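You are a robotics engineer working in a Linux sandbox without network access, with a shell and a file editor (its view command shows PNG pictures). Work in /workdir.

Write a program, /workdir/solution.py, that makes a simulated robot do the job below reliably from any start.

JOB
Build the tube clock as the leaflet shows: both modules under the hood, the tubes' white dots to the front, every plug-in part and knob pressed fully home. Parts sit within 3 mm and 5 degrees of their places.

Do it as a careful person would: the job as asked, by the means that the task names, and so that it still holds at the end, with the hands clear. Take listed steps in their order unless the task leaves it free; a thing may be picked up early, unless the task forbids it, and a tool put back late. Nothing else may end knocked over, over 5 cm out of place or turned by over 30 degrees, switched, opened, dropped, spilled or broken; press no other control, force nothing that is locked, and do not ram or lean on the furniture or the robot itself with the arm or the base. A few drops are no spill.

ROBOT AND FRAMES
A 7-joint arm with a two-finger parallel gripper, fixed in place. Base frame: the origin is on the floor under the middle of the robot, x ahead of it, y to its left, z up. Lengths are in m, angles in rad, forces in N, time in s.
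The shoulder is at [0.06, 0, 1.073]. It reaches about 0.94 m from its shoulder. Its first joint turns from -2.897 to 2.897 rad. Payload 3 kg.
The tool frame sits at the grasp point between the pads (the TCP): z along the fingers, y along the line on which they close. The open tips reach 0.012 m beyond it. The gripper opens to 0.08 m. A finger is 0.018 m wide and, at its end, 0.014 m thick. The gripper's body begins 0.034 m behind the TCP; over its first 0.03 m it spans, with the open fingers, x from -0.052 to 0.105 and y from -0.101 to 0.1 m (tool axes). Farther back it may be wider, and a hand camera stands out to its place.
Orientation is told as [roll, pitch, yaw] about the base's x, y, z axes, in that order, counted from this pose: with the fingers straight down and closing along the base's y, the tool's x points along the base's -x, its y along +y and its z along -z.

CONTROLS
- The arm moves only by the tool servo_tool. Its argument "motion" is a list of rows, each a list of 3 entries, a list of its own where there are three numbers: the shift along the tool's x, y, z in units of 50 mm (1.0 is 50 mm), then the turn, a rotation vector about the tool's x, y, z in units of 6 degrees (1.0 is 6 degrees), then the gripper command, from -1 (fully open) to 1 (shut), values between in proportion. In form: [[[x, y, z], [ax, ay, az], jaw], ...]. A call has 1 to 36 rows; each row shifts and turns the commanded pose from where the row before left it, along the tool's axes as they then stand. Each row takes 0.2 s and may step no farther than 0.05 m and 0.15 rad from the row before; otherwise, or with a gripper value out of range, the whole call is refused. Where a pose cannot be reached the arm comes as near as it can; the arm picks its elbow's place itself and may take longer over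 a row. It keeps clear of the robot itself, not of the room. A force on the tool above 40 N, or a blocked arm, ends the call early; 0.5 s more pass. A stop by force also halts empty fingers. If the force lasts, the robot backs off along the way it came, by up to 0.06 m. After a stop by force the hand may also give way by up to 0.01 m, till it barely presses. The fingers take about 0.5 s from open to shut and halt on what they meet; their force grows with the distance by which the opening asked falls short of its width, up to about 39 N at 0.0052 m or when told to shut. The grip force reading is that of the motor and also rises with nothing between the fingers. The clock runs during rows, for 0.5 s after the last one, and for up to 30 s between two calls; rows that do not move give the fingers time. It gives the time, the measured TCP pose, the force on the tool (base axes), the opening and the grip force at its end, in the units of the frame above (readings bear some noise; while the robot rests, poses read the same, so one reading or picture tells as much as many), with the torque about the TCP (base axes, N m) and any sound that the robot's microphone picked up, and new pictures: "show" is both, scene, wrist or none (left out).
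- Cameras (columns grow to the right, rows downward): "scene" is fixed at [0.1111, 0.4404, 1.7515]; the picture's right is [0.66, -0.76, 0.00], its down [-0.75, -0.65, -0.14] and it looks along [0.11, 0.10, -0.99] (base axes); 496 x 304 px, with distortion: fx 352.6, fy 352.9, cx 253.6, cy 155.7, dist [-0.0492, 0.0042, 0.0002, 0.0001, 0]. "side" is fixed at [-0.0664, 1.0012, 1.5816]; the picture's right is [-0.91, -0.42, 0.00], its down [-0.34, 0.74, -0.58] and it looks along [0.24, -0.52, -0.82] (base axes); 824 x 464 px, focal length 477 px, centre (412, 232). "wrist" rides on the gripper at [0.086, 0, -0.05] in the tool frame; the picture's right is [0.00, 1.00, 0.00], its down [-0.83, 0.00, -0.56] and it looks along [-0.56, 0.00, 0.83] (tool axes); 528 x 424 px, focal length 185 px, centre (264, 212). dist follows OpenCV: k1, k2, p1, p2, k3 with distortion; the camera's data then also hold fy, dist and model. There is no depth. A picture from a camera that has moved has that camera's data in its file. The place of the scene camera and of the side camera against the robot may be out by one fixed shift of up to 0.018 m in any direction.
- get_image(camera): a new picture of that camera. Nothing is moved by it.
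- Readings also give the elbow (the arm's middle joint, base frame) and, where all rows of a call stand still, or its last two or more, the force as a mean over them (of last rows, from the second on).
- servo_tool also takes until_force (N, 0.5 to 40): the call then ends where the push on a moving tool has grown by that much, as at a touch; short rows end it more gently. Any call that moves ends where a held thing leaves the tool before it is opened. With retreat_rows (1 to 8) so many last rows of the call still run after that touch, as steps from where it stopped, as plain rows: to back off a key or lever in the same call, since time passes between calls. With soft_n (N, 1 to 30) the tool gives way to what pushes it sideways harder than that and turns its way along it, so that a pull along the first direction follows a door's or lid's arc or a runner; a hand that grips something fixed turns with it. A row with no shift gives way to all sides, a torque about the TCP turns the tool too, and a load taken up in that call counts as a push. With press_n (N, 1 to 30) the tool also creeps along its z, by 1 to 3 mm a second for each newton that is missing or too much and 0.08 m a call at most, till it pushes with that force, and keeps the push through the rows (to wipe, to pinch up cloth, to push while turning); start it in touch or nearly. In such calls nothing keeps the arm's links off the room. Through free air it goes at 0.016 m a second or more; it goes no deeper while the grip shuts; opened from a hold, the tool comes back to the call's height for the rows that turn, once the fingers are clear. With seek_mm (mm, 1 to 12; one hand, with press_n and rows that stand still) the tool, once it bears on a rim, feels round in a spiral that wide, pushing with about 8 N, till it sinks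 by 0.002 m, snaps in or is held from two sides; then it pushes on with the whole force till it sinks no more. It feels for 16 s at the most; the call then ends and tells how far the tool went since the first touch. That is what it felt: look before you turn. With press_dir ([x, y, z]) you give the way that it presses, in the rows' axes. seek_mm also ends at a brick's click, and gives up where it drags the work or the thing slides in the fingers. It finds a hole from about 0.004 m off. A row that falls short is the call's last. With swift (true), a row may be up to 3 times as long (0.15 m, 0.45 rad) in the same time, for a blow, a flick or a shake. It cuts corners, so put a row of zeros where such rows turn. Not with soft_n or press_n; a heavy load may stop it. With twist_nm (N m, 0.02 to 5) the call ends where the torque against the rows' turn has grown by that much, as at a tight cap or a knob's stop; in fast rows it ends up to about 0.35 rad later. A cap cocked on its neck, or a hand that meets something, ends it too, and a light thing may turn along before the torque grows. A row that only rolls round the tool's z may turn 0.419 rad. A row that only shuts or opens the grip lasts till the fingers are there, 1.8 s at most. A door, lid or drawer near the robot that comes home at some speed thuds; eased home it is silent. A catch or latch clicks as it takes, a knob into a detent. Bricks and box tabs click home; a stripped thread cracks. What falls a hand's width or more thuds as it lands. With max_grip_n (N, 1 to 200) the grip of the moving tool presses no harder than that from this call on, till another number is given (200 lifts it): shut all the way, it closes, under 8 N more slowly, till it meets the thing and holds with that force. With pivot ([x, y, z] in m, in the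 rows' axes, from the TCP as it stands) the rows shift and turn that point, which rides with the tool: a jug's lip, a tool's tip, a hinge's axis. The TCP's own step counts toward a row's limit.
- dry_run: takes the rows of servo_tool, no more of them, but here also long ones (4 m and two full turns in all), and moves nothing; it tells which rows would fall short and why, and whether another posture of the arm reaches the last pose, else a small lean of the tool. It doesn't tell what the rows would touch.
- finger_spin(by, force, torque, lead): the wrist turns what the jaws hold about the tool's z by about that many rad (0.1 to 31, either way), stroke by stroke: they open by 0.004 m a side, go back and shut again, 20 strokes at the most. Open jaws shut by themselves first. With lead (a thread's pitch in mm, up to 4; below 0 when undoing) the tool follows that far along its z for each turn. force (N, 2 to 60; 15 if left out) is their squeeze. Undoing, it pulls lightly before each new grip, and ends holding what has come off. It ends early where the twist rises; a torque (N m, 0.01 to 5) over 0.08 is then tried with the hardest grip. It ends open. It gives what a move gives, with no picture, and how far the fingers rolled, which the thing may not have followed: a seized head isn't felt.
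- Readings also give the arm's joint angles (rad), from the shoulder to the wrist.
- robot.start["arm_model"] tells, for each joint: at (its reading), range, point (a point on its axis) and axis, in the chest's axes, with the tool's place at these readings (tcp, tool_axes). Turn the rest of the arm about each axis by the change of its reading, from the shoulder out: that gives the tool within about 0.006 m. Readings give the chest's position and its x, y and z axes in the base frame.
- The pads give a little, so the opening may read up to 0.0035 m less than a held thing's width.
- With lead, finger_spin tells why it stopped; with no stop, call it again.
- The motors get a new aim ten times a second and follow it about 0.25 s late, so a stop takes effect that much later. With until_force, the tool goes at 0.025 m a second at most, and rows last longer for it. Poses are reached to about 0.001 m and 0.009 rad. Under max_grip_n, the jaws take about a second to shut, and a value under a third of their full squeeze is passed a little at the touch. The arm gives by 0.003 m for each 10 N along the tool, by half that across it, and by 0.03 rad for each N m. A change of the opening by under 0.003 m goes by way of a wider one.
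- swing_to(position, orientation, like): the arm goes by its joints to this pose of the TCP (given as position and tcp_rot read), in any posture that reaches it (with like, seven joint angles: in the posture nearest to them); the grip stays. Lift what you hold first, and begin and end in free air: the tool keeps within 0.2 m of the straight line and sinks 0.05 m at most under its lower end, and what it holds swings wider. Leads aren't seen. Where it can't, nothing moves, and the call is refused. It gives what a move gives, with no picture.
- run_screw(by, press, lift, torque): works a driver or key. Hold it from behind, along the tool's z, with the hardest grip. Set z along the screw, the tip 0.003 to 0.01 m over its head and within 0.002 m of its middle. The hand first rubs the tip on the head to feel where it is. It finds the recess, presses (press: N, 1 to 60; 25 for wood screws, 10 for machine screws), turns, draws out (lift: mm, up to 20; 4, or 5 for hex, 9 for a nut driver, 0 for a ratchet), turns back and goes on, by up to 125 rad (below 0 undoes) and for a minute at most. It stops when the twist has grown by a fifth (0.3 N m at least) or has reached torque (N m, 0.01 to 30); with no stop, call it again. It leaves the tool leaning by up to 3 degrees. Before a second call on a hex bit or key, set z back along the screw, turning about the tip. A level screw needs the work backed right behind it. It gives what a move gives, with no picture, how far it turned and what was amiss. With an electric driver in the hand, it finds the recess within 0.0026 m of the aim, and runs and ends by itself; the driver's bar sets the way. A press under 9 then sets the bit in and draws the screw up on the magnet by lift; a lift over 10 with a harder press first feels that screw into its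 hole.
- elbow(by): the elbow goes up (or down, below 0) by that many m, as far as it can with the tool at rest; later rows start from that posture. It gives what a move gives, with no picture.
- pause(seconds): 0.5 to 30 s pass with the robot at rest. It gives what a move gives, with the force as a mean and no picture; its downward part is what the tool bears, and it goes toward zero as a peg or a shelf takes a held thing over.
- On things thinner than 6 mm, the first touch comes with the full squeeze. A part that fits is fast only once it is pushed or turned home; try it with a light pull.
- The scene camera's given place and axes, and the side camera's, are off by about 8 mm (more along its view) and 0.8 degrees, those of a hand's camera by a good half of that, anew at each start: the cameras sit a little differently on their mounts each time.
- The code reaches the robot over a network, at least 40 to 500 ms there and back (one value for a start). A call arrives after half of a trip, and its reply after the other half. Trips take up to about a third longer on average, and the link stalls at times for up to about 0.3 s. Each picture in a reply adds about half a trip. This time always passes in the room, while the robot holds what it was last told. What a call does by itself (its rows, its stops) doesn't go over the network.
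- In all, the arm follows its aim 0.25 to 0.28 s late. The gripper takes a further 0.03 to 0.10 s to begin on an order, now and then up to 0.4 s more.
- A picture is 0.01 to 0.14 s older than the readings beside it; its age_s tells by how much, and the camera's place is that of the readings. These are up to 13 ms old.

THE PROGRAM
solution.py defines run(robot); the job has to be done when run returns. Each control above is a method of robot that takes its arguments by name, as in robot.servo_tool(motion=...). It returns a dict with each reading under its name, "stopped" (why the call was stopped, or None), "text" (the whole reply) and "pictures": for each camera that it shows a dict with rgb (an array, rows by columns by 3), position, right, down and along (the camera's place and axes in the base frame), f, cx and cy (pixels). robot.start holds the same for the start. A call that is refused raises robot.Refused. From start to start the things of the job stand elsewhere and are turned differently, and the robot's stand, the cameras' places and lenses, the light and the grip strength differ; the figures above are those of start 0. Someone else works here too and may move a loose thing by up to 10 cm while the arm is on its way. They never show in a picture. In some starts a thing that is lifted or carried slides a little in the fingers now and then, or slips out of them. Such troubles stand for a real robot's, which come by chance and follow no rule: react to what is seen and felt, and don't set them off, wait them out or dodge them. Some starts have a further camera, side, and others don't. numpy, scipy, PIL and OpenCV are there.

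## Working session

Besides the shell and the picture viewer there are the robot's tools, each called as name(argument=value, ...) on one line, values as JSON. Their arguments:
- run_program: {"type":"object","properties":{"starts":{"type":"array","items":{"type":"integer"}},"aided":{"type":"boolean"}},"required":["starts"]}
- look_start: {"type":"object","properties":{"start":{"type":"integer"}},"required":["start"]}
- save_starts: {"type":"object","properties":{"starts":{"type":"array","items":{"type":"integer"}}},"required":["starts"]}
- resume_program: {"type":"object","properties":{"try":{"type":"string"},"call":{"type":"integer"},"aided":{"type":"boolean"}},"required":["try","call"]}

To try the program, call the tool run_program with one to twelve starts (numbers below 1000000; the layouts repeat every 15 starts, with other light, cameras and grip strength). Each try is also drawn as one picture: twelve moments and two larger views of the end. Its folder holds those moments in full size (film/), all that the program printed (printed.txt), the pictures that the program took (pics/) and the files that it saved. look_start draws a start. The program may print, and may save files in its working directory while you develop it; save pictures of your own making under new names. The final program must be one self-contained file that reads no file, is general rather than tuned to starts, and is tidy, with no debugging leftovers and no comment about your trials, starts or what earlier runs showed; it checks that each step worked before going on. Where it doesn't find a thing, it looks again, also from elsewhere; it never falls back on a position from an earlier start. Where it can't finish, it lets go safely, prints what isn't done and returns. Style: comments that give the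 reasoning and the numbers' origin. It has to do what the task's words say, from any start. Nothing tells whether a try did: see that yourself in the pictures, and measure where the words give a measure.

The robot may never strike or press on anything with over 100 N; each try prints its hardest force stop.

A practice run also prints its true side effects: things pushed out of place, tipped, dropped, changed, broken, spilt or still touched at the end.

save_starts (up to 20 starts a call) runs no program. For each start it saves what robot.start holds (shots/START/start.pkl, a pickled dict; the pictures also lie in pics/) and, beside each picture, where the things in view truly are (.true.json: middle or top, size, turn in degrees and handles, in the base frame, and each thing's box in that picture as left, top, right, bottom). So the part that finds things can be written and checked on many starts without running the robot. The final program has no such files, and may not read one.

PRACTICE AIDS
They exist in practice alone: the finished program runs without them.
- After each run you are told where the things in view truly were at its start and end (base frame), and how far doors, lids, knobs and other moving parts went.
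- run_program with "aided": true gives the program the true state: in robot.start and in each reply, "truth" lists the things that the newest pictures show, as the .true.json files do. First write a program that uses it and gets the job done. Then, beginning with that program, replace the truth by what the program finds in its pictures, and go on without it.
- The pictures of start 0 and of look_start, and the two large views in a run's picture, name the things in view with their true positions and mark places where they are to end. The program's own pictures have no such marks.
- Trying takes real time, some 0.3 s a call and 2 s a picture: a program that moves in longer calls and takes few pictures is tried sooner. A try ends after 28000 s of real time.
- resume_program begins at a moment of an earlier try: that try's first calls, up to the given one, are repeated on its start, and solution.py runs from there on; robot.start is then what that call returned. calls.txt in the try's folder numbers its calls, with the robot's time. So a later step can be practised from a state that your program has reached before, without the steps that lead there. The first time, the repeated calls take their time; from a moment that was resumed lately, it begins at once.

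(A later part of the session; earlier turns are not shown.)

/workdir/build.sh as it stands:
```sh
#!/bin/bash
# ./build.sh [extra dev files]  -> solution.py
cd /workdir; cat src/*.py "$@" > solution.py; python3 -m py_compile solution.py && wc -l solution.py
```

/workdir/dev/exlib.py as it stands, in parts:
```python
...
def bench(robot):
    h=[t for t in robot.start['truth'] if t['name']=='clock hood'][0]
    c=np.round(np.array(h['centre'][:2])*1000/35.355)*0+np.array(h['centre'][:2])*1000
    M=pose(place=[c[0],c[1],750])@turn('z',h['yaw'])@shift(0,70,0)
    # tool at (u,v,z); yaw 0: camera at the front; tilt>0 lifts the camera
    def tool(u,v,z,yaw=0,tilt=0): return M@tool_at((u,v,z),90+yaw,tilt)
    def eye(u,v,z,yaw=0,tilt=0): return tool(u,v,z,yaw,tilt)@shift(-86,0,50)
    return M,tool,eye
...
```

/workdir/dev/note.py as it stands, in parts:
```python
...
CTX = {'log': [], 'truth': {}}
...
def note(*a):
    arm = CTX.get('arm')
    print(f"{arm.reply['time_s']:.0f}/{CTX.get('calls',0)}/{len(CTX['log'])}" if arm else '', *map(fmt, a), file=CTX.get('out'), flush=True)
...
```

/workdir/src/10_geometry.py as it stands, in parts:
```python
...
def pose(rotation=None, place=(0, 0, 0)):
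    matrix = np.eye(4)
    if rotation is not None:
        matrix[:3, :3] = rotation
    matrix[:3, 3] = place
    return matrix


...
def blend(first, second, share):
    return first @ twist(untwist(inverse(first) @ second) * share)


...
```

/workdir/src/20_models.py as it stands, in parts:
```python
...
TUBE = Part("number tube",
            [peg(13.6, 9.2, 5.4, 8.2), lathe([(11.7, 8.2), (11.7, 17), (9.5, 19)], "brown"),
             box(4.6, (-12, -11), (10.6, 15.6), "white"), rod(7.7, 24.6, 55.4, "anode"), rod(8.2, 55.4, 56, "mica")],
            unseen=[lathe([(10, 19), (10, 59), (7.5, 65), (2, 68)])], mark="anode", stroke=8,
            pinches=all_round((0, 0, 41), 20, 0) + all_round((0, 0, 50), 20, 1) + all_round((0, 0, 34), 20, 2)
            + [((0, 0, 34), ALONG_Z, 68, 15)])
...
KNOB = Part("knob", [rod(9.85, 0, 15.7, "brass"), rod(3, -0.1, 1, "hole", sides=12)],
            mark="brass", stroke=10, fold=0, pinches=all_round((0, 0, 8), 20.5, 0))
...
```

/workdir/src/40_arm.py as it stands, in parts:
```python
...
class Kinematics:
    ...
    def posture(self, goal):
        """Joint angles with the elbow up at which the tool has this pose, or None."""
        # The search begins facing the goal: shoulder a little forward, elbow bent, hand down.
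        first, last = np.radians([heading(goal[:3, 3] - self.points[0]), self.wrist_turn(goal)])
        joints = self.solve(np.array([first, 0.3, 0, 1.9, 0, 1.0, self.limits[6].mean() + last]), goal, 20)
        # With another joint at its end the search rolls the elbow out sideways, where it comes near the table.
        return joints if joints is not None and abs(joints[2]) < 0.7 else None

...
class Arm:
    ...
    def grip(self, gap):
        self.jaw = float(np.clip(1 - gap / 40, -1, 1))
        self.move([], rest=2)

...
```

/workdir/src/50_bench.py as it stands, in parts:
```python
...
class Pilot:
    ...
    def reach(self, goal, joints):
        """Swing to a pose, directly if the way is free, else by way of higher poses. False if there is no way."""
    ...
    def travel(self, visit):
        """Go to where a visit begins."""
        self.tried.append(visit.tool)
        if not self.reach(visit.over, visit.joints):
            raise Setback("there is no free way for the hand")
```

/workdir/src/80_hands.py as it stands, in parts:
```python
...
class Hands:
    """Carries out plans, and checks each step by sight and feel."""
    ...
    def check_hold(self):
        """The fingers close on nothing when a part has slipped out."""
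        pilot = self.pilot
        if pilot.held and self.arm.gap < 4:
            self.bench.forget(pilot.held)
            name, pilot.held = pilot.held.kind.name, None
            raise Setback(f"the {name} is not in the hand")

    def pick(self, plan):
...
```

```bash
cd /workdir; for r in 52 72; do echo "## $r"; grep -n -B7 -A12 "SETBACK the hood" runs/022_start$r/notes.txt | sed -e 's/  */ /g' | cut -c1-200; done; echo "## 65"; grep -n -B4 -A9 "SETBACK" runs/022_start65/notes.txt | sed -e 's/  */ /g' | cut -c1-200
```

```text
## 52
74-346/146/44 sits 0.84 0.86 <purple (111.4 59.9 26) t0.7 y-1.9 err(-0.24 0.34 -0.26) t1 y-3>
75-346/146/44 plug <hood (-0.1 -70 0) t0.0 y-0.0 err(-0.11 0.42 -0.19) t0 y0> [cost 1.2 tcp(0 0 24) tilt 0 (y90 t0 o74 c0.0) -> (-0.5 60.3 22) t0 (y90 t0 o74 c0.0)]
76-352/149/45 confirm hood 1.00 (0.24 0.26 0 0 0 0.03)
77-352/149/45 watch -0.00 1.79 <number (-230 69.9 2.6) t0.0 y-0.7 err(-0.2 -0.5 0.3) t0 y0>
78-352/149/45 confirm base 0.81 (0.3 0.8 0 0 0 0)
79-361/154/45 gripped 57.90 58 (-0.07 0.07 0.48) (0.9 -0.1 -0.4 -0.1 -0.4 0.2)
80-365/156/45 STOP stopped in row 6: the held thing left the tool; the commande d pose is now the measured one
81:365/156/45 SETBACK the hood is not in the hand (0 -68.7 119) (0.6 0.9 -0.3) 0.10
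82-397/172/52 base 0.66 0.35
83-397/172/52 hood 0.89 <hood (-1 -68.6 0) t0.4 y0.1 err(-0.9 0.4 -0.2) t0 y0>
84-397/172/52 hood <hood (-0.1 -68.8 0.1) t0.1 y0.2 err(-0.08 0.3 -0.12) t0 y0>
85-397/172/52 plug <hood (-0.1 -68.8 0.1) t0.1 y0.2 err(-0.08 0.3 -0.12) t0 y0> [cost 2.5 tcp(0 0 24) tilt 0 (y-90 t0 o74 c0.0) -> (-0.1 60.3 22) t0 (y-90 t0 o74 c0.0)]
86-420/175/53 confirm hood 1.00 (-0.07 0.02 0 0 0 -0.01)
87-420/175/53 watch -0.01 1.42 <number (230.2 69.9 2.5) t0.0 y-0.6 err(0.31 -0.42 0.27) t0 y0>
88-420/175/53 confirm base 0.80 (0.33 0.38 0 0 0 -0.05)
89-428/178/53 gripped 57.90 58 (-0.21 -0.01 0.41) (-0.08 0.25 -0.07 -0.01 -0.16 -0.1)
90-434/182/54 carried <hood (-0.2 60 101.8) t0.2 y-0.2 err(0.2 0.4 -0.6) t0 y0> 57.90
91-434/182/54 in hand 0.86 (0.11 -0.06 -0.21 -0.04 -0.19 -0.05)
92-434/182/54 -> <hood (-0.3 60 101.9) t0.1 y-0.2 err(0.3 0.4 -0.7) t0 y0> 0.84
93-439/185/54 touch 0 1.45 14.27
## 72
71-347/154/42 home 18 0.06 1.14 (-1.2 -1.9 16.5) (-0.08 0 -0.01) ['snap']
72-353/158/43 sits 0.79 0.40 <purple (112.4 60.5 26.2) t0.6 y-0.3 err(0.43 -0.27 0.03) t0 y0>
73-353/158/43 plug <hood (0.3 -69.9 0) t0.0 y-0.0 err(0.2 -0.5 -0.1) t0 y0> [cost 1.2 tcp(0 0 24) tilt 0 (y90 t0 o74 c0.0) -> (0.3 60.4 22) t0 (y90 t0 o74 c0.0)]
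74-362/161/44 confirm hood 1.00 (-0.32 -0.18 0 0 0 -0.02)
75-362/161/44 confirm base 0.76 (-0.42 0.01 0 0 0 -0.09)
76-370/166/44 gripped 57.90 58 (-0.1 -0.1 0.5) (0.4 -0.3 -0.7 -0.1 -0.4 0)
77-374/168/44 STOP stopped in row 6: the held thing left the tool; the commande d pose is now the measured one
78:374/168/44 SETBACK the hood is not in the hand (1.4 -72 119.1) (0.8 -0.8 0.5) 0.00
79-404/184/51 base 0.64 0.33
80-404/184/51 hood 0.86 <hood (-1.3 -67.2 0.4) t0.2 y0.2 err(-0.7 0 0.3) t0 y0>
81-404/184/51 hood <hood (-0.6 -67.5 0.5) t0.3 y0.3 err(0.02 -0.37 0.45) t0 y0>
82-404/184/51 plug <hood (-0.6 -67.5 0.5) t0.3 y0.3 err(0.02 -0.37 0.45) t0 y0> [cost 2.5 tcp(0 0 24) tilt 0 (y-90 t0 o74 c0.0) -> (0.2 60.1 22) t0 (y-90 t0 o74 c0.0)]
83-429/187/52 confirm hood 1.00 (0.09 -0.31 0 0 0 -0.07)
84-429/187/52 watch -0.02 14.80 <number (282.9 80.2 13) t92.0 y71.9 err(0.5 0.2 0.7) t93 y71>
85-429/187/52 watch -0.00 1.84 <purple (112.2 60.2 26) t0.0 y0.0 err(0.2 -0.5 -0.1) t0 y0>
86-429/187/52 confirm base 0.73 (0.29 0.11 0 0 0 -0.11)
87-438/192/52 gripped 58.00 58 (0.3 0.1 0.6) (-1.2 -0.9 -0.5 -0.4 0 -0.4)
88-444/196/53 carried <hood (-1.2 60.2 101.3) t0.4 y-0.3 err(0.04 -0.48 -0.24) t1 y0> 58.00
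89-444/196/53 in hand 0.82 (0.04 -0.06 0.24 -0.12 -0.25 -0.01)
90-444/196/53 -> <hood (-1.2 60.2 101.2) t0.3 y-0.2 err(0.05 -0.5 -0.12) t1 y0> 0.88
## 65
71-371/146/43 sits 0.87 0.67 <purple (112.5 60 26.5) t0.5 y-0.2 err(0.46 -0.18 -0.15) t0 y0>
72-371/146/43 plug <hood (0 -69.9 0) t0.0 y-0.0 err(-0.3 -0.1 -0.6) t0 y0> [cost 1.1 tcp(0 0 24) tilt 0 (y90 t0 o74 c0.0) -> (-0.2 60.9 22) t0 (y90 t0 o74 c0.0)]
73-379/149/44 confirm hood 1.00 (0 -0.08 0 0 0 0)
74-379/149/44 confirm base 0.78 (0.2 -1 0 0 0 0.5)
75:384/150/44 SETBACK the hand met something: stopped in row 9: the force on the t (0.6 -68.7 44.9) (-0.8 -1 0.7) 73.80
76-423/167/51 base 0.59 0.41
77-423/167/51 hood 0.89 <hood (68.7 -16.8 0.2) t1.7 y-0.2 err(-0.2 0.9 -0.4) t0 y0>
78-423/167/51 hood <hood (68.9 -17.9 0.3) t0.1 y0.1 err(0.02 0.29 -0.3) t0 y0>
79-423/167/51 plug <hood (68.9 -17.9 0.3) t0.1 y0.1 err(0.02 0.29 -0.3) t0 y0> [cost 7.7 tcp(0 0 36) tilt 0 (y90 t0 o74 c2.9) -> (-0.1 60 22) t0 (y90 t0 o74 c0.0)]
80-448/170/52 confirm hood 1.00 (0.1 -0.12 0 0 0 -0.06)
81-448/170/52 confirm base 0.61 (0 0.21 0 0 0 -0.04)
82-458/175/52 gripped 57.70 58 (-0.08 -0.06 0.27) (0.27 0.32 -0.05 0.18 0.04 -0.25)
83-464/179/53 carried <hood (-0.1 60.1 101.1) t0.1 y0.1 err(-0.4 0.2 0.5) t0 y0> 57.60
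84-464/179/53 in hand 0.92 (-0.02 0.06 -0.36 0.19 -0.07 -0.08)
--
179-910/380/80 gripped 19.90 20.50 (0.16 0.04 0.05) (-0.2 0.18 0.16 -0.11 0.11 0.34)
180-917/384/81 carried <knob (143.7 60.8 105.8) t0.4 y105.0 err(0 0.2 -11) t0 y63> 19.00
181-917/384/81 in hand 0.93 (0 0 10.6 0 0.6 0)
182-917/384/81 -> <knob (143.9 60.7 95.2) t0.6 y105.0 err(0.14 0.21 -0.4) t0 y63> 2.60
183:917/384/81 SETBACK the knob has slid by 11 mm and swung by 1 degrees (143.5 60.9 119.7) (0.1 -0.1 -0.8) 19.00
184-917/384/81 plug <knob (143.9 60.7 95.2) t0.6 y105.0 err(0.14 0.21 -0.4) t0 y63> None
185-917/384/81 put right <knob (143.9 60.7 95.2) t0.6 y105.0 err(0.14 0.21 -0.4) t0 y63> [cost 7.5 tcp(0.2 0.1 24.5) tilt 0 held -> (-120 -110 0.1) t0 (y90 t0 o36 c0.0)] False
186-924/388/82 carried <knob (-120.4 -110.3 95.6) t0.2 y149.8 err(0.2 0.3 -0.8) t1 y108> 19.00
187-924/388/82 in hand 0.60 (0 0.09 -0.21 -0.08 0.29 -0.01)
188-924/388/82 -> <knob (-120.4 -110.4 95.7) t0.1 y149.8 err(0.2 0.3 -0.9) t1 y108> 2.48
189-934/393/82 set down (-0.3 0.8 -1.2 -0.1 0 -0.3) (0.8 0.6 -0.4)
190-953/401/85 quality 0.72
191-953/401/85 found 0.95 <knob (-120.6 -110.7 0.7) t0.6 y90.2 err(0.7 0 -0.1) t0 y109>
192-953/401/85 detail 0.00 -15.64 0.00
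--
195-964/404/86 confirm knob 0.94 (-0.12 -0.12 0 0 0 0.05)
196-974/409/86 gripped 20.40 20.50 (0.09 -0.24 0.02) (1 -0.2 0.8 0 -0.2 0.1)
197-979/412/86 HEARD thud
198-980/413/86 STOP the held thing left the tool; the commanded pose is now the measured one
199:980/413/86 SETBACK a swing fell short: the held thing left the tool; the comman (-114 -104.3 149.5) (1.8 -0.5 0.7) 0.10
200-1015/430/93 base 0.34 0.74
201-1015/430/93 seed knob (-124 -104 5) 0.68
202-1048/438/96 quality 0.73
203-1048/438/96 found 0.96 <knob (-126.4 -111.2 0.7) t0.6 y81.6 err(0.01 0.24 -0.09) t0 y115>
204-1048/438/96 detail 0.00 -16.22 0.00
205-1048/438/96 fine <knob (-126.3 -111.3 0.7) t0.0 y81.8 err(0.04 0.21 -0.08) t0 y115> True
206-1048/438/96 plug <knob (-126.3 -111.3 0.7) t0.0 y81.8 err(0.04 0.21 -0.08) t0 y115> [cost 8.9 tcp(0 0 14) tilt 0 (y-158 t0 o36 c0.0) -> (143.9 59.6 56) t0 (y45 t0 o36 c6.0)]
207-1054/441/97 confirm knob 0.98 (0.39 0.23 0 0 0 0)
208-1064/446/97 gripped 19.50 20.50 (0.12 0.09 -0.01) (0.24 0.36 -0.08 -0.17 -0.11 0.03)
```

```bash
cd /workdir && cat > dev/inject.py <<'EOF'

# ---- development only: let parts fall, to practise the recovery ----
_carry = Hands.carry
DROPS = {}
def carry(self, plan):
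    arm = self.arm
    rng = CTX.setdefault('rng', np.random.default_rng(int(abs(arm.robot.start['pictures']['scene']['position'][0])*1e6)))
    kind = plan.thing.kind
    if plan.fetch and DROPS.get(kind, 0) < (2 if kind in (TUBE, KNOB) else 1) and (plan.goal[2, 3] - self.bench.mat.pose[2, 3] > 20):
        DROPS[kind] = DROPS.get(kind, 0) + 1
        self.pick(plan)
        share = rng.choice([0, rng.random(), rng.random()])
        if share:
            tool = blend(arm.aim, plan.bring.over, share); tool[2, 3] = max(arm.aim[2, 3], plan.bring.over[2, 3])
            joints = self.pilot.kinematics.posture(tool)
            if joints is not None: self.pilot.reach(tool, joints)
        note('INJECT drop', kind.name, share)
        arm.grip(plan.grasp.width + 6); arm.grip(0)
        self.check_hold()
        self.pilot.travel(plan.bring)
    else:
        _carry(self, plan)
Hands.carry = carry
EOF
./build.sh dev/note.py dev/inject.py
```

```text
2119 solution.py
```

run_program(starts=[76,82,77], aided=true)

```text
start 76: the program ran to its end; ended at 1704 s after 605 calls; force stops 0; side effects: none; picture: runs/023_start76/film.png
truly, at the start (base frame, m): clock hood middle [0.269, 0.368, 0.766], turned -45.0 degrees; blue power module middle [0.417, 0.198, 0.762], turned -45.0 degrees; purple timer module middle [0.099, 0.516, 0.762], turned -45.0 degrees; number tube middle [0.156, 0.679, 0.786], turned -45.0 degrees; number tube middle [0.205, 0.629, 0.786], turned -45.0 degrees; number tube middle [0.53, 0.304, 0.786], turned -45.0 degrees; number tube middle [0.58, 0.255, 0.786], turned -45.0 degrees; colon lamp middle [0.12, 0.637, 0.779], turned -89.0 degrees; brass knob middle [0.092, 0.615, 0.758], turned -45.0 degrees; brass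 knob middle [0.495, 0.212, 0.758], turned -45.0 degrees; clock board middle [0.318, 0.417, 0.75], turned -45.0 degrees; clock base middle [0.361, 0.46, 0.783], turned -45.0 degrees
truly, at the end (base frame, m): clock hood middle [0.269, 0.368, 0.766], turned -45.0 degrees; blue power module middle [0.282, 0.539, 0.786], turned -45.0 degrees; purple timer module middle [0.545, 0.189, 0.76], turned -15.0 degrees; number tube middle [0.156, 0.679, 0.786], turned -45.0 degrees; number tube middle [0.205, 0.629, 0.786], turned -45.0 degrees; number tube middle [0.466, 0.113, 0.784], turned 105.0 degrees; number tube middle [0.121, 0.616, 0.784], turned 135.0 degrees; colon lamp middle [0.067, 0.618, 0.779], turned 70.0 degrees; brass knob middle [0.015, 0.566, 0.758], turned -136.0 degrees; brass knob middle [0.495, 0.212, 0.758], turned -45.0 degrees; clock base middle [0.361, 0.46, 0.783], turned -45.0 degrees; clock board middle [0.318, 0.417, 0.75], turned -45.0 degrees
Setback: the blue module is not in the hand.
Setback: the purple module is not in the hand.
Setback: something has been moved.
Setback: something has been moved.
Setback: something has been moved.
Setback: something has been moved.
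Setback: something has been moved.
Not done: 1 x purple module, 1 x hood, 1 x colon lamp, 4 x number tube, 2 x knob.

start 82: the program ran to its end; ended at 2134 s after 789 calls; force stops 0; side effects: none; picture: runs/023_start82/film.png
truly, at the start (base frame, m): clock hood middle [0.233, 0.332, 0.766], turned -45.0 degrees; blue power module middle [0.382, 0.163, 0.762], turned -45.0 degrees; purple timer module middle [0.064, 0.481, 0.762], turned -45.0 degrees; number tube middle [0.12, 0.643, 0.786], turned -45.0 degrees; number tube middle [0.17, 0.594, 0.786], turned -45.0 degrees; number tube middle [0.495, 0.269, 0.786], turned -45.0 degrees; number tube middle [0.544, 0.219, 0.786], turned -45.0 degrees; colon lamp middle [0.31, 0.558, 0.779], turned 6.0 degrees; brass knob middle [0.043, 0.586, 0.758], turned -14.0 degrees; brass knob middle [0.46, 0.177, 0.758], turned -45.0 degrees; clock board middle [0.283, 0.382, 0.75], turned -45.0 degrees; clock base middle [0.325, 0.424, 0.783], turned -45.0 degrees
truly, at the end (base frame, m): clock hood middle [0.187, 0.356, 0.766], turned -58.0 degrees; blue power module middle [0.212, 0.536, 0.786], turned -47.0 degrees; purple timer module middle [0.429, 0.245, 0.76], turned -45.0 degrees; number tube middle [0.109, 0.654, 0.787], turned -47.0 degrees; number tube middle [0.175, 0.627, 0.761], turned 127.0 degrees; number tube middle [-0.019, 0.53, 0.784], turned 165.0 degrees; number tube middle [0.431, 0.078, 0.784], turned 74.0 degrees; colon lamp middle [0.309, 0.559, 0.779], turned 6.0 degrees; brass knob middle [0.042, 0.587, 0.758], turned -14.0 degrees; brass knob middle [0.459, 0.178, 0.758], turned -45.0 degrees; clock board middle [0.282, 0.383, 0.75], turned -45.0 degrees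; clock base middle [0.288, 0.453, 0.783], turned -47.0 degrees
Setback: the blue module is not in the hand.
Setback: the purple module is not in the hand.
Setback: the hood is not in the hand.
Setback: a purple module is not in sight.
Setback: the hand met something: stopped in row 5: the force on the tool changed by as much as was asked; the commanded pose now lies on the row's line, as far along as the tool got.
Setback: the hand met something: stopped in row 5: the force on the tool changed by as much as was asked; the commanded pose now lies on the row's line, as far along as the tool got.
Setback: the hand met something: stopped in row 5: the force on the tool changed by as much as was asked; the commanded pose now lies on the row's line, as far along as the tool got.
Setback: the hand met something: stopped in row 5: the force on the tool changed by as much as was asked; the commanded pose now lies on the row's line, as far along as the tool got.
Setback: the purple module has slid by 4 mm and swung by 47 degrees.
Setback: the hand met something: stopped in row 9: the force on the tool changed by as much as was asked; the commanded pose now lies on the row's line, as far along as the tool got.
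Setback: the base has been moved.
Not done: 1 x purple module, 1 x hood, 1 x colon lamp, 4 x number tube, 2 x knob.

start 77: the program ran to its end; ended at 1928 s after 669 calls; force stops 0; side effects: none; picture: runs/023_start77/film.png
truly, at the start (base frame, m): clock hood middle [0.198, 0.509, 0.766], turned -45.0 degrees; blue power module middle [0.346, 0.339, 0.762], turned -45.0 degrees; purple timer module middle [0.028, 0.658, 0.762], turned -45.0 degrees; number tube middle [0.085, 0.82, 0.786], turned -45.0 degrees; number tube middle [0.134, 0.771, 0.786], turned -45.0 degrees; number tube middle [0.46, 0.445, 0.786], turned -45.0 degrees; number tube middle [0.509, 0.396, 0.786], turned -45.0 degrees; colon lamp middle [0.273, 0.74, 0.779], turned -176.0 degrees; brass knob middle [0.002, 0.762, 0.758], turned -69.0 degrees; brass knob middle [0.413, 0.362, 0.758], turned 70.0 degrees
truly, at the end (base frame, m): clock hood middle [0.291, 0.601, 0.788], turned -45.0 degrees; blue power module middle [0.211, 0.68, 0.786], turned -45.0 degrees; purple timer module middle [0.369, 0.522, 0.786], turned -45.0 degrees; number tube middle [0.085, 0.82, 0.786], turned -45.0 degrees; number tube middle [0.134, 0.771, 0.786], turned -45.0 degrees; number tube middle [0.46, 0.445, 0.786], turned -45.0 degrees; number tube middle [0.509, 0.396, 0.786], turned -45.0 degrees; colon lamp middle [0.314, 0.756, 0.747], turned 87.0 degrees; brass knob middle [0.002, 0.762, 0.758], turned -69.0 degrees; brass knob middle [0.413, 0.362, 0.758], turned 70.0 degrees; clock board middle [0.247, 0.559, 0.75], turned -45.0 degrees; clock base middle [0.29, 0.601, 0.783], turned -45.0 degrees
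Setback: the blue module is not in the hand.
Setback: the blue module has slid by 6 mm and swung by 2 degrees.
Setback: the purple module is not in the hand.
Setback: the purple module has slid by 1 mm and swung by 8 degrees.
Setback: the hood is not in the hand.
Setback: the colon lamp is not in the hand.
Setback: there is no way to take a colon lamp.
Setback: there is no way to take a colon lamp.
Setback: there is no way to take a colon lamp.
Setback: there is no way to take a colon lamp.
Setback: there is no way to take a colon lamp.
Setback: there is no way to take a colon lamp.
Setback: there is no way to take a colon lamp.
Setback: there is no way to take a colon lamp.
Setback: there is no way to take a colon lamp.
Setback: there is no way to take a colon lamp.
Setback: there is no way to take a colon lamp.
Setback: there is no way to take a colon lamp.
Setback: there is no way to take a colon lamp.
Not done: 1 x colon lamp, 4 x number tube, 2 x knob.
```

```bash
cd /workdir; sed -n '/INJECT drop purple/,$p' runs/023_start76/notes.txt | grep -v -E "detail|quality|watch -0.0|hood 0\.|^[0-9/]+ hood|found|base 0" | sed -e 's/  */ /g' | cut -c1-210 | head -70
```

```text
551/219/62 INJECT drop purple module 0.00
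553/221/62 SETBACK the purple module is not in the hand (-225.5 -81.9 121.9) (0.07 -0.06 -0.04) 0.00
586/237/69 seed purple module (-196 -28 -2) 0.47
617/246/72 fine <purple (-195.5 -29.4 20.1) t179.1 y-33.0 err(0.29 -0.03 -0.25) t180 y-33> True
617/246/72 plug <purple (-195.5 -29.4 20.1) t179.1 y-33.0 err(0.29 -0.03 -0.25) t180 y-33> None
617/246/72 put right <purple (-195.5 -29.4 20.1) t179.1 y-33.0 err(0.29 -0.03 -0.25) t180 y-33> None False
617/246/72 put right <knob (-300.2 -20 0.5) t0.0 y0.9 err(-0.25 0.15 -0.03) t0 y0> [cost 8.9 tcp(0 -3.1 19.6) tilt 15 (y-179 t15 o36 c2.3) -> (-320 -110 0.1) t0 (y90 t15 o36 c0.0)] False
652/249/73 confirm knob 1.00 (0.07 0.16 0 0 0 0.05)
660/253/73 gripped 20.00 20.50 (-0.22 -0.12 0.15) (-0.36 0.13 0.48 -0.09 0.01 0.34)
668/257/74 carried <knob (-319.8 -109.8 95.4) t0.1 y-89.3 err(-0.1 0.5 0.1) t0 y-90> 20.00
668/257/74 in hand 0.68 (0 0.1 0.6 0 -3.9 0)
668/257/74 -> <knob (-320.2 -109.8 95.1) t2.0 y-89.3 err(-0.3 0.6 0.4) t0 y-90> 1.80
676/260/74 set down (-0.49 -0.37 -0.26 -0.01 0.22 -0.1) (-0.5 -0.8 0.6)
694/268/77 fine <knob (-320.2 -109.5 0.4) t0.0 y-159.7 err(-0.43 -0.21 -0.15) t0 y-91> True
694/268/77 plug <purple (-195.5 -29.4 20.1) t179.1 y-33.0 err(0.29 -0.03 -0.25) t180 y-33> None
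694/268/77 put right <purple (-195.5 -29.4 20.1) t179.1 y-33.0 err(0.29 -0.03 -0.25) t180 y-33> None False
694/268/77 put right <colon (-296.3 15 0.6) t0.0 y-38.5 err(0.1 0.5 0.3) t0 y-44> [cost 8.1 tcp(0 0 39) tilt 0 (y-38 t0 o29 c2.8) -> (-320 -36 0) t0 (y120 t0 o29 c0.0)] False
734/271/78 confirm colon lamp 0.73 (0.07 -0.24 0 0 0 0.01)
743/276/78 gripped 11.20 13 (0.11 -0.06 0.09) (0.1 -0.6 0.5 0 -0.4 0)
753/280/79 carried <colon (-320.3 -35.8 95.3) t0.4 y119.7 err(-0.7 -0.2 0) t1 y114> 11.20
753/280/79 in hand 0.75 (0 0.2 0.6 -0.2 -0.5 0)
753/280/79 -> <colon (-320.4 -36 95) t0.2 y119.7 err(-0.8 -0.1 0.3) t1 y114> 1.55
761/285/79 set down (-0.33 -0.5 -0.4 0.01 0.16 -0.14) (-0.6 0.7 -0.1)
781/293/82 fine <colon (-320.1 -35.4 0.5) t0.0 y-31.4 err(-0.39 0.39 0.18) t0 y115> True
781/293/82 plug <purple (-195.5 -29.4 20.1) t179.1 y-33.0 err(0.29 -0.03 -0.25) t180 y-33> None
781/293/82 put right <purple (-195.5 -29.4 20.1) t179.1 y-33.0 err(0.29 -0.03 -0.25) t180 y-33> [cost 43.0 tcp(0 7.6 3) tilt 165 (y-33 t15 o33 c2.7) -> (327.5 -105.7 21) t120 (y-60 t45 o41 c0.0)] False
806/296/83 confirm purple module 0.34 (-0.32 0.02 0 0 0 -0.01)
806/296/83 SETBACK something has been moved (-199.6 -35.4 111.9) (-0.16 0.02 0.15) 33.20
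842/313/90 seed purple module (-196 -36 -2) 0.51
874/322/93 fine <purple (-195.4 -29.3 20.2) t179.5 y-32.9 err(0.49 0.06 -0.1) t180 y-33> True
874/322/93 plug <purple (-195.4 -29.3 20.2) t179.5 y-32.9 err(0.49 0.06 -0.1) t180 y-33> None
874/322/93 put right <purple (-195.4 -29.3 20.2) t179.5 y-32.9 err(0.49 0.06 -0.1) t180 y-33> [cost 45.0 tcp(0 7.6 3) tilt 165 (y-33 t15 o33 c4.6) -> (327.5 -105.7 21) t120 (y-60 t45 o41 c0.0)] False
901/325/94 confirm purple module 0.34 (-0.4 0.18 0 0 0 0.01)
901/325/94 SETBACK something has been moved (-199.3 -35.3 111.8) (0.25 0.11 0.09) 33.00
932/341/101 seed purple module (-192 -28 -2) 0.55
966/349/104 fine <purple (-195.7 -29.4 20.1) t179.5 y146.4 err(0.39 0.04 -0.21) t180 y-33> True
966/349/104 plug <purple (-195.7 -29.4 20.1) t179.5 y146.4 err(0.39 0.04 -0.21) t180 y-33> None
966/349/104 put right <purple (-195.7 -29.4 20.1) t179.5 y146.4 err(0.39 0.04 -0.21) t180 y-33> [cost 49.8 tcp(0 -5.1 3.4) tilt 165 (y-34 t15 o34 c7.0) -> (327.5 -105.7 24.2) t120 (y-60 t45 o42 c0.0)] False
992/352/105 confirm purple module 0.22 (-1.1 -0.1 0 0 0 -0.2)
992/352/105 SETBACK something has been moved (-198.3 -33.4 111.4) (0.03 -0.03 -0.17) 34.20
1022/368/112 seed purple module (-196 -32 -2) 0.44
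1056/375/115 fine <purple (-195.5 -29.3 20) t178.7 y-33.1 err(0.31 0.09 -0.33) t180 y-33> True
1056/375/115 plug <purple (-195.5 -29.3 20) t178.7 y-33.1 err(0.31 0.09 -0.33) t180 y-33> None
1056/375/115 put right <purple (-195.5 -29.3 20) t178.7 y-33.1 err(0.31 0.09 -0.33) t180 y-33> [cost 49.1 tcp(0 7.6 3) tilt 165 (y-33 t15 o33 c8.7) -> (327.5 -105.7 21) t120 (y-60 t45 o41 c0.0)] False
1083/378/116 confirm purple module 0.31 (-0.29 -0.22 0 0 0 -0.21)
1083/378/116 SETBACK something has been moved (-199.8 -35.5 112.2) (-0.07 0.24 0.06) 33.00
1120/395/123 seed purple module (-196 -32 -2) 0.52
1155/404/126 fine <purple (-195.6 -29.2 20.1) t178.8 y-33.3 err(0.19 0.2 -0.25) t180 y-33> True
1155/404/126 plug <purple (-195.6 -29.2 20.1) t178.8 y-33.3 err(0.19 0.2 -0.25) t180 y-33> None
1155/404/126 put right <purple (-195.6 -29.2 20.1) t178.8 y-33.3 err(0.19 0.2 -0.25) t180 y-33> [cost 49.9 tcp(0 13.6 1.5) tilt 165 (y147 t15 o34 c2.5) -> (326.1 -106.5 20.4) t135 (y120 t30 o42 c0.0)] False
1183/407/127 confirm purple module 0.43 (0.6 -0.1 0 0 0 -0.3)
1190/409/127 gripped 25.10 26 (-0.16 0 -0.1) (0.01 -0.22 0.06 0 0.24 -0.13)
1202/416/128 carried <purple (326.4 -106.3 115.5) t134.8 y-60.0 err(0.6 -0.1 0.7) t135 y-60> 25.10
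1202/416/128 in hand 0.47 (0 0.1 -0.1 -0.2 -2.1 0)
1202/416/128 -> <purple (326.4 -106.4 115.3) t133.8 y-60.0 err(0.5 0 0.8) t135 y-60> 1.28
1209/418/128 set down (-0.2 0.1 0.8 0 0.1 -0.1) (-1.2 -0.9 1.8)
1230/426/131 fine <purple (312.8 -114.4 20.2) t177.8 y-58.6 err(-0.5 -0.4 -0.2) t180 y-59> True
1230/426/131 plug <purple (312.8 -114.4 20.2) t177.8 y-58.6 err(-0.5 -0.4 -0.2) t180 y-59> None
1230/426/131 put right <purple (312.8 -114.4 20.2) t177.8 y-58.6 err(-0.5 -0.4 -0.2) t180 y-59> [cost 43.2 tcp(0 7.6 3) tilt 165 (y-59 t13 o41 c0.0) -> (328.7 1 21) t120 (y-90 t45 o41 c0.0)] False
1252/429/132 confirm purple module 0.67 (-0.02 0.24 0.01 0 0 0.14)
1261/434/132 gripped 25.10 25.40 (-0.19 0 -0.05) (0 0.6 0 0 0.3 -0.3)
1271/441/133 carried <purple (328.9 1 116.1) t120.3 y-90.1 err(0.2 0 0.7) t121 y-92> 25.10
1271/441/133 in hand 0.62 (0 0.1 -2.6 -0.2 3.5 0.6)
1271/441/133 -> <purple (329.1 1 118) t116.8 y-90.7 err(2 0.1 -1) t121 y-92> 0.99
1281/446/133 set down (0.8 0.7 -1.4 0.2 0.2 -0.1) (-0.4 -0.7 0.9)
1308/460/136 fine <purple (310.3 2.9 20.2) t178.5 y-92.4 err(-0.03 -0.46 -0.16) t180 y-92> True
1308/460/136 plug <purple (310.3 2.9 20.2) t178.5 y-92.4 err(-0.03 -0.46 -0.16) t180 y-92> None
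1308/460/136 put right <purple (310.3 2.9 20.2) t178.5 y-92.4 err(-0.03 -0.46 -0.16) t180 y-92> [cost 49.1 tcp(0 -17.9 2.1) tilt 135 (y-92 t45 o42 c2.0) -> (328.4 -105.2 21.2) t105 (y120 t30 o42 c2.0)] False
1329/465/137 confirm purple module 0.37 (0.23 -0.07 0.01 0 0 0.16)
1329/465/137 SETBACK something has been moved (328 2.1 113.2) (0.03 0.09 -0.08) 41.00
```

```bash
cd /workdir && sed -n '/INJECT drop blue/,$p' runs/023_start82/notes.txt | grep -v -E "detail|quality|watch -0.0|hood 0\.|found|base 0|carried|in hand|pressed|touch|confirm|gripped" | sed -e 's/  */ /g' | cut -c1-200 | head -80
```

```text
284/113/39 INJECT drop blue module 0.10
286/115/39 SETBACK the blue module is not in the hand (189.3 -65.3 122.6) (0.18 -0.15 -0.12) 0.00
320/131/46 hood <hood (-0.1 -70.1 0.6) t0.2 y-0.1 err(0.1 0.6 0.1) t0 y0>
320/131/46 seed blue module (180 -68 12) 0.51
352/137/49 fine <blue (189 -69 2.5) t28.6 y-0.0 err(-0.3 -0.5 0.9) t30 y0> True
352/137/49 plug <blue (189 -69 2.5) t28.6 y-0.0 err(-0.3 -0.5 0.9) t30 y0> None
352/137/49 put right <blue (189 -69 2.5) t28.6 y-0.0 err(-0.3 -0.5 0.9) t30 y0> None False
352/137/49 put right <hood (-0.1 -70.1 0.6) t0.2 y-0.1 err(0.1 0.6 0.1) t0 y0> [cost 12.4 tcp(0 0 26) tilt 0 (y90 t0 o74 c0.0) -> (-40 -36 0) t0 (y60 t0 o66 c2.8)] False
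405/149/51 -> <hood (-39.9 -35.7 94.1) t0.2 y-29.6 err(0.33 -0.45 0.34) t0 y-29> 0.96
409/150/51 set down (0.1 0.1 -30.9 0.1 0.1 -0.1) (-1.2 -0.7 -0.2)
448/170/58 hood <hood (-42.2 -35.8 12.8) t25.0 y-27.5 err(0.09 0.48 -0.17) t25 y-28>
448/170/58 plug <blue (189 -69 2.5) t28.6 y-0.0 err(-0.3 -0.5 0.9) t30 y0> None
448/170/58 put right <blue (189 -69 2.5) t28.6 y-0.0 err(-0.3 -0.5 0.9) t30 y0> [cost 4.5 tcp(0 4 19) tilt 0 (y-0 t29 o42 c1.2) -> (225 -85 2.5) t0 (y0 t0 o42 c0.0)] True
482/182/60 -> <blue (224.8 -86 96.6) t1.4 y0.1 err(0.2 0.6 -0.2) t2 y0> 0.94
496/190/61 -> <blue (224.9 -85.7 3.3) t0.3 y-0.3 err(0.1 0.4 -0.9) t0 y-1> 0.94
502/193/62 sits 0.65 0.20 <blue (224.9 -84.9 2.6) t0.1 y-0.2 err(-0.4 0.7 0.2) t0 y0>
502/193/62 plug <blue (224.9 -84.9 2.6) t0.1 y-0.2 err(-0.4 0.7 0.2) t0 y0> [cost 8.0 tcp(0 5.3 24.5) tilt 0 (y-90 t0 o40 c0.0) -> (-112.3 59.9 26) t0 (y-90 t0 o40 c3.0)]
535/205/64 -> <blue (-112.1 59.1 90.4) t0.3 y0.0 err(0.27 -0.43 0.02) t4 y0> 1.04
548/212/64 home 18 0.85 0.82 (-1.2 -1.5 16.1) (-0.13 0.04 -0.01) ['snap']
554/216/65 sits 0.94 0.55 <blue (-111.4 59.8 26.4) t0.5 y0.4 err(0.39 0.23 0.03) t3 y0>
554/216/65 plug <purple (-225.1 -85.3 3) t0.0 y0.1 err(0 -0.7 0.5) t0 y0> [cost 5.2 tcp(0 4 24.5) tilt 0 (y75 t0 o41 c0.0) -> (112.7 59.4 26) t0 (y75 t0 o41 c0.0)]
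576/225/66 INJECT drop purple module 0.93
579/227/66 SETBACK the purple module is not in the hand (87.8 52.6 122.2) (-0.34 -0.26 -0.21) 0.00
617/247/73 hood <hood (-42.3 -35.9 12.8) t25.0 y-27.5 err(0.02 0.43 -0.19) t25 y-27>
617/247/73 seed purple module (128 0 12) 0.72
647/253/76 fine <purple (141 -12 14.6) t94.9 y-81.3 err(0.7 0 0.2) t96 y-91> True
647/253/76 plug <purple (141 -12 14.6) t94.9 y-81.3 err(0.7 0 0.2) t96 y-91> None
647/253/76 put right <purple (141 -12 14.6) t94.9 y-81.3 err(0.7 0 0.2) t96 y-91> [cost 36.4 tcp(-13.5 0 6.4) tilt 105 (y179 t10 o52 c2.0) -> (-328.7 -110 6.7) t60 (y90 t45 o52 c0.0)] False
704/268/78 -> <purple (-329.3 -110.2 102.5) t61.5 y0.4 err(-0.7 0 -0.3) t62 y4> 1.64
712/271/78 set down (-0.9 0.2 -1.3 -0.2 0.2 -0.1) (-0.6 0.5 0.8)
733/282/81 fine <purple (-330.2 -110 6.1) t54.2 y-0.7 err(-0.19 -0.44 0.43) t56 y0> True
733/282/81 plug <purple (-330.2 -110 6.1) t54.2 y-0.7 err(-0.19 -0.44 0.43) t56 y0> None
733/282/81 put right <purple (-330.2 -110 6.1) t54.2 y-0.7 err(-0.19 -0.44 0.43) t56 y0> [cost 27.1 tcp(-8.5 0 18.5) tilt 45 (y90 t9 o52 c0.0) -> (-320 -110 0) t0 (y90 t45 o52 c2.0)] False
762/295/83 -> <purple (-320.7 -110.2 95.2) t1.6 y0.3 err(0.1 0 -0.9) t2 y1> 1.40
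770/300/83 set down (0.8 1.3 -0.3 -0.3 0 0.3) (-0.6 0 0.6)
791/311/86 fine <purple (-319 -111.7 1.8) t31.3 y0.7 err(-0.07 0 -0.15) t30 y0> True
791/311/86 plug <purple (-319 -111.7 1.8) t31.3 y0.7 err(-0.07 0 -0.15) t30 y0> None
791/311/86 put right <purple (-319 -111.7 1.8) t31.3 y0.7 err(-0.07 0 -0.15) t30 y0> [cost 4.9 tcp(0 3 20.4) tilt 15 (y1 t16 o41 c0.0) -> (-225 -85 2.5) t0 (y0 t15 o41 c0.0)] True
826/323/88 -> <purple (-225.1 -84 97.8) t0.1 y0.2 err(0.7 0 -0.5) t1 y0> 1.01
841/331/89 -> <purple (-224.6 -85.6 2.9) t0.6 y0.1 err(0.1 0.4 -0.45) t1 y0> 1.00
847/334/90 sits 0.63 0.43 <purple (-224.9 -85.4 2.7) t0.3 y0.2 err(0.1 -0.8 0.1) t0 y0>
847/334/90 plug <purple (-224.9 -85.4 2.7) t0.3 y0.2 err(0.1 -0.8 0.1) t0 y0> [cost 5.5 tcp(0 4 24.5) tilt 0 (y105 t0 o41 c0.0) -> (111.8 59.8 26) t0 (y105 t0 o41 c0.0)]
870/346/92 -> <purple (110.7 59.7 90.2) t1.4 y0.3 err(-0.6 -0.4 0.3) t0 y4> 1.68
888/353/92 STOP stopped in row 8: it sank and bears again, or is held from t wo sides; the commanded pose is now the measured one
890/354/92 home 18 0.67 0.53 (-1.3 -1.3 16.2) (-0.01 0.08 -0.04) ['snap']
897/358/93 sits 0.80 1.50 <purple (111.9 59.3 26.4) t0.7 y1.9 err(0.36 -0.05 -0.17) t0 y2>
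897/358/93 plug <hood (-42.3 -35.9 12.8) t25.0 y-27.5 err(0.02 0.43 -0.19) t25 y-27> [cost 1.2 tcp(0 0 24) tilt 0 (y63 t25 o74 c0.0) -> (-1 59.4 22) t0 (y90 t0 o74 c0.0)]
925/372/94 SETBACK the hood is not in the hand (-20.3 15.9 129.8) (0.34 0.07 0.16) 0.00
959/389/101 hood <hood (-22.3 9.5 27.9) t24.6 y-16.1 err(-0.01 -0.04 -0.02) t25 y-16>
959/389/101 watch -0.45 59.68 <purple (92.2 -16.2 26) t0.0 y-17.2 err(-19.4 -75.7 -0.5) t0 y2>
959/389/101 seed purple module (116 64 26) 0.59
990/395/104 seed purple module (140 52 -2) 0.59
1011/405/107 seed purple module (124 44 47) 0.59
1031/413/110 SETBACK a purple module is not in sight (121 54.4 113.1) (-0.17 -0.07 -0.31) 80.20
1068/429/117 hood <hood (-22.3 9.7 28) t24.9 y-16.1 err(-0.04 0.01 0.07) t25 y-16>
1068/429/117 seed purple module (104 64 26) 0.56
1096/435/120 fine <purple (111.9 59.3 26.7) t0.0 y2.0 err(0.32 -0.11 0.13) t0 y2> True
1096/435/120 plug <purple (111.9 59.3 26.7) t0.0 y2.0 err(0.32 -0.11 0.13) t0 y2> None
1096/435/120 put right <purple (111.9 59.3 26.7) t0.0 y2.0 err(0.32 -0.11 0.13) t0 y2> [cost 2.5 tcp(0 4 18.5) tilt 0 (y2 t0 o41 c0.0) -> (-225 -85 2.5) t0 (y0 t0 o41 c0.0)] True
1133/439/121 SETBACK the hand met something: stopped in row 5: the force on the t (111.7 62 78.9) (-1.1 -0.2 1) 41.00
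1173/460/128 hood <hood (-22.3 9.5 27.9) t24.9 y-16.1 err(0.04 -0.2 -0.04) t25 y-16>
1173/460/128 seed purple module (108 52 40) 0.57
1204/466/131 fine <purple (112.1 59.4 26.5) t0.0 y2.1 err(0.47 -0.07 0.01) t0 y2> True
1204/466/131 plug <purple (112.1 59.4 26.5) t0.0 y2.1 err(0.47 -0.07 0.01) t0 y2> None
1204/466/131 put right <purple (112.1 59.4 26.5) t0.0 y2.1 err(0.47 -0.07 0.01) t0 y2> [cost 2.5 tcp(0 4 18.5) tilt 0 (y-178 t0 o41 c0.0) -> (-225 -85 2.5) t0 (y-180 t0 o41 c0.0)] True
1235/470/132 SETBACK the hand met something: stopped in row 5: the force on the t (112.7 63.4 78.5) (-0.2 -0.5 0.1) 40.80
1269/487/139 hood <hood (-22.3 9.3 27.7) t24.8 y-16.2 err(0 -0.34 -0.21) t25 y-16>
1269/487/139 seed purple module (112 68 26) 0.58
1299/493/142 seed purple module (140 52 -2) 0.58
1320/503/145 seed purple module (96 64 47) 0.58
1339/511/148 fine <purple (111.9 59.4 26.6) t0.0 y2.0 err(0.34 -0.04 0.11) t0 y2> True
1339/511/148 plug <purple (111.9 59.4 26.6) t0.0 y2.0 err(0.34 -0.04 0.11) t0 y2> None
1339/511/148 put right <purple (111.9 59.4 26.6) t0.0 y2.0 err(0.34 -0.04 0.11) t0 y2> [cost 4.5 tcp(0 4 18.5) tilt 0 (y2 t0 o41 c2.0) -> (-225 -85 2.5) t0 (y0 t0 o41 c0.0)] True
1374/515/149 SETBACK the hand met something: stopped in row 5: the force on the t (111.2 63.5 78.6) (0 0.1 0) 41.10
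1406/532/156 hood <hood (-22.2 9.5 27.9) t25.2 y-16.2 err(0.07 -0.22 -0.1) t25 y-16>
1406/532/156 seed purple module (108 68 19) 0.48
1436/538/159 seed purple module (108 52 40) 0.48
1455/546/162 fine <purple (112 59.4 26.6) t0.0 y2.1 err(0.42 0.01 0.03) t0 y2> True
1455/546/162 plug <purple (112 59.4 26.6) t0.0 y2.1 err(0.42 0.01 0.03) t0 y2> None
1455/546/162 put right <purple (112 59.4 26.6) t0.0 y2.1 err(0.42 0.01 0.03) t0 y2> [cost 4.5 tcp(0 4 18.5) tilt 0 (y-178 t0 o41 c2.0) -> (-225 -85 2.5) t0 (y-180 t0 o41 c0.0)] True
```

```bash
cd /workdir && sed -n '/INJECT drop blue/,$p' runs/023_start77/notes.txt | grep -v -E "detail|quality|watch -0.0|hood 0\.|found|base 0|carried|in hand|pressed|touch|confirm|gripped" | sed -e 's/  */ /g' | cut -c1-200 | head -48
```

```text
314/123/39 INJECT drop blue module 0.53
316/124/39 HEARD thud
317/125/39 SETBACK the blue module is not in the hand (47.4 -3.6 122.2) (-0.05 0.16 -0.24) 0.10
354/142/46 hood <hood (0.2 -70 0.5) t0.1 y-0.0 err(0.09 0.03 -0.3) t0 y0>
354/142/46 seed blue module (36 16 -2) 0.50
385/148/49 fine <blue (46.7 -12.4 19.3) t93.7 y-1.2 err(0.13 -0.12 -0.21) t95 y0> True
385/148/49 plug <blue (46.7 -12.4 19.3) t93.7 y-1.2 err(0.13 -0.12 -0.21) t95 y0> None
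385/148/49 put right <blue (46.7 -12.4 19.3) t93.7 y-1.2 err(0.13 -0.12 -0.21) t95 y0> [cost 28.5 tcp(0 -12 15) tilt 90 (y179 t4 o42 c2.9) -> (320 -65.8 6.3) t45 (y0 t45 o42 c1.9)] False
416/162/51 -> <blue (320.1 -66 100.8) t45.4 y-179.6 err(-0.4 -0.4 0.9) t47 y181> 0.96
425/167/51 set down (0 0.1 -1.1 0 0.4 0) (-0.2 0.5 1.5)
450/178/54 fine <blue (319.4 -63.8 2.1) t28.6 y-179.0 err(-0.15 -0.09 0.19) t30 y181> True
450/178/54 plug <blue (319.4 -63.8 2.1) t28.6 y-179.0 err(-0.15 -0.09 0.19) t30 y181> None
450/178/54 put right <blue (319.4 -63.8 2.1) t28.6 y-179.0 err(-0.15 -0.09 0.19) t30 y181> [cost 6.2 tcp(0 3 18.9) tilt 15 (y1 t14 o42 c0.0) -> (225 -85 2.5) t0 (y-180 t15 o42 c0.0)] True
489/190/56 -> <blue (225.5 -86.1 91.6) t1.4 y0.5 err(-2.4 0.6 2.6) t4 y0> 0.99
489/190/56 SETBACK the blue module has slid by 6 mm and swung by 2 degrees (225.4 -82.3 116.2) (-0.3 -0.1 -0.6) 24.90
489/190/56 plug <blue (225.5 -86.1 91.6) t1.4 y0.5 err(-2.4 0.6 2.6) t4 y0> None
489/190/56 put right <blue (225.5 -86.1 91.6) t1.4 y0.5 err(-2.4 0.6 2.6) t4 y0> [cost 6.5 tcp(-0.1 3.1 24.8) tilt 17 held -> (225 -85 2.5) t0 (y180 t17 o42 c2.0)] True
492/192/57 -> <blue (225.1 -85.4 97.9) t1.0 y-0.0 err(-1.8 0.1 2.4) t3 y0> 0.98
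507/199/57 STOP stopped in row 8: it sank and bears again, or is held from t wo sides; the commanded pose is now the measured one
511/201/58 -> <blue (225.4 -86.3 0.6) t0.4 y0.1 err(-2.3 -0.2 2.5) t2 y0> 0.98
517/204/59 sits 0.75 0.42 <blue (225.3 -85.2 2.5) t0.4 y0.0 err(-0.4 -0.4 -1.2) t0 y0>
517/204/59 plug <blue (225.3 -85.2 2.5) t0.4 y0.0 err(-0.4 -0.4 -1.2) t0 y0> [cost 5.1 tcp(0 5.3 24.5) tilt 0 (y-90 t0 o40 c0.0) -> (-111.9 59.8 26) t0 (y-90 t0 o40 c0.0)]
555/216/61 -> <blue (-112.3 60.1 91.9) t1.1 y-0.1 err(0.9 0.1 0.8) t1 y-1> 1.01
567/223/61 home 18 1.26 0.22 (-0.8 -1.1 16.5) (-0.17 -0.06 -0.01) ['snap']
574/227/62 sits 0.97 0.53 <blue (-110.9 60.2 26.1) t1.1 y-0.7 err(0.6 -0.1 -0.6) t2 y0>
574/227/62 plug <purple (-224.9 -85.2 2.3) t0.0 y-0.1 err(0.5 -0.3 -0.5) t0 y0> [cost 5.0 tcp(0 4 24.5) tilt 0 (y75 t0 o41 c0.0) -> (113.1 60.3 26) t0 (y75 t0 o41 c0.0)]
598/238/63 INJECT drop purple module 0.14
600/239/63 HEARD thud
601/240/63 SETBACK the purple module is not in the hand (-179.2 -61.1 121.7) (-0.31 -0.1 -0.02) 0.30
636/257/70 hood <hood (0.1 -70 0.1) t0.1 y-0.0 err(0 0 -0.7) t0 y0>
636/257/70 seed purple module (-176 -52 -2) 0.49
664/263/73 fine <purple (-179.3 -64.2 1.3) t32.0 y-1.3 err(1 -0.9 -1) t30 y0> True
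664/263/73 plug <purple (-179.3 -64.2 1.3) t32.0 y-1.3 err(1 -0.9 -1) t30 y0> None
664/263/73 put right <purple (-179.3 -64.2 1.3) t32.0 y-1.3 err(1 -0.9 -1) t30 y0> None False
664/263/73 put right <hood (0.1 -70 0.1) t0.1 y-0.0 err(0 0 -0.7) t0 y0> [cost 0.9 tcp(0 0 24) tilt 0 (y-90 t0 o74 c0.0) -> (40 -110 0) t0 (y-90 t0 o74 c0.0)] False
720/275/75 -> <hood (40.5 -109.8 95) t0.5 y-0.7 err(-0.2 0.4 0.8) t0 y0> 0.85
730/280/75 set down (0.6 0.1 -0.8 0.2 0.1 0.2) (0 -0.1 -1.3)
765/297/82 hood <hood (40.1 -117.2 0.2) t0.2 y0.3 err(0.4 -0.4 -0.6) t0 y0>
765/297/82 plug <purple (-179.3 -64.2 1.3) t32.0 y-1.3 err(1 -0.9 -1) t30 y0> None
765/297/82 put right <purple (-179.3 -64.2 1.3) t32.0 y-1.3 err(1 -0.9 -1) t30 y0> [cost 5.5 tcp(0 3 20.4) tilt 15 (y-1 t17 o41 c0.5) -> (-225 -85 2.5) t0 (y0 t15 o41 c0.0)] True
800/309/84 -> <purple (-225.5 -86.9 96.2) t8.5 y0.2 err(2.6 0 2.2) t2 y0> 1.12
800/309/84 SETBACK the purple module has slid by 1 mm and swung by 8 degrees (-225.4 -82.3 118) (0.1 0.24 -0.02) 24.80
800/309/84 plug <purple (-225.5 -86.9 96.2) t8.5 y0.2 err(2.6 0 2.2) t2 y0> None
800/309/84 put right <purple (-225.5 -86.9 96.2) t8.5 y0.2 err(2.6 0 2.2) t2 y0> [cost 8.0 tcp(0.1 1.4 22.3) tilt 23 held -> (-225 -85 2.5) t0 (y-0 t23 o41 c2.9)] True
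804/311/85 -> <purple (-225.1 -85.6 97.2) t0.5 y-0.1 err(2 -0.3 3.1) t10 y-1> 1.12
818/317/86 -> <purple (-224.2 -85.7 6) t0.4 y-0.1 err(2.4 0.2 3.2) t11 y-1> 1.13
825/320/87 sits 0.27 0.45 <purple (-224.8 -85.2 2.6) t0.4 y-0.5 err(-0.2 4.6 -2.3) t48 y0>
838/326/90 fine <purple (-224.8 -82.6 7.6) t47.8 y-0.2 err(-0.1 -0.1 -0.5) t48 y0> True
```

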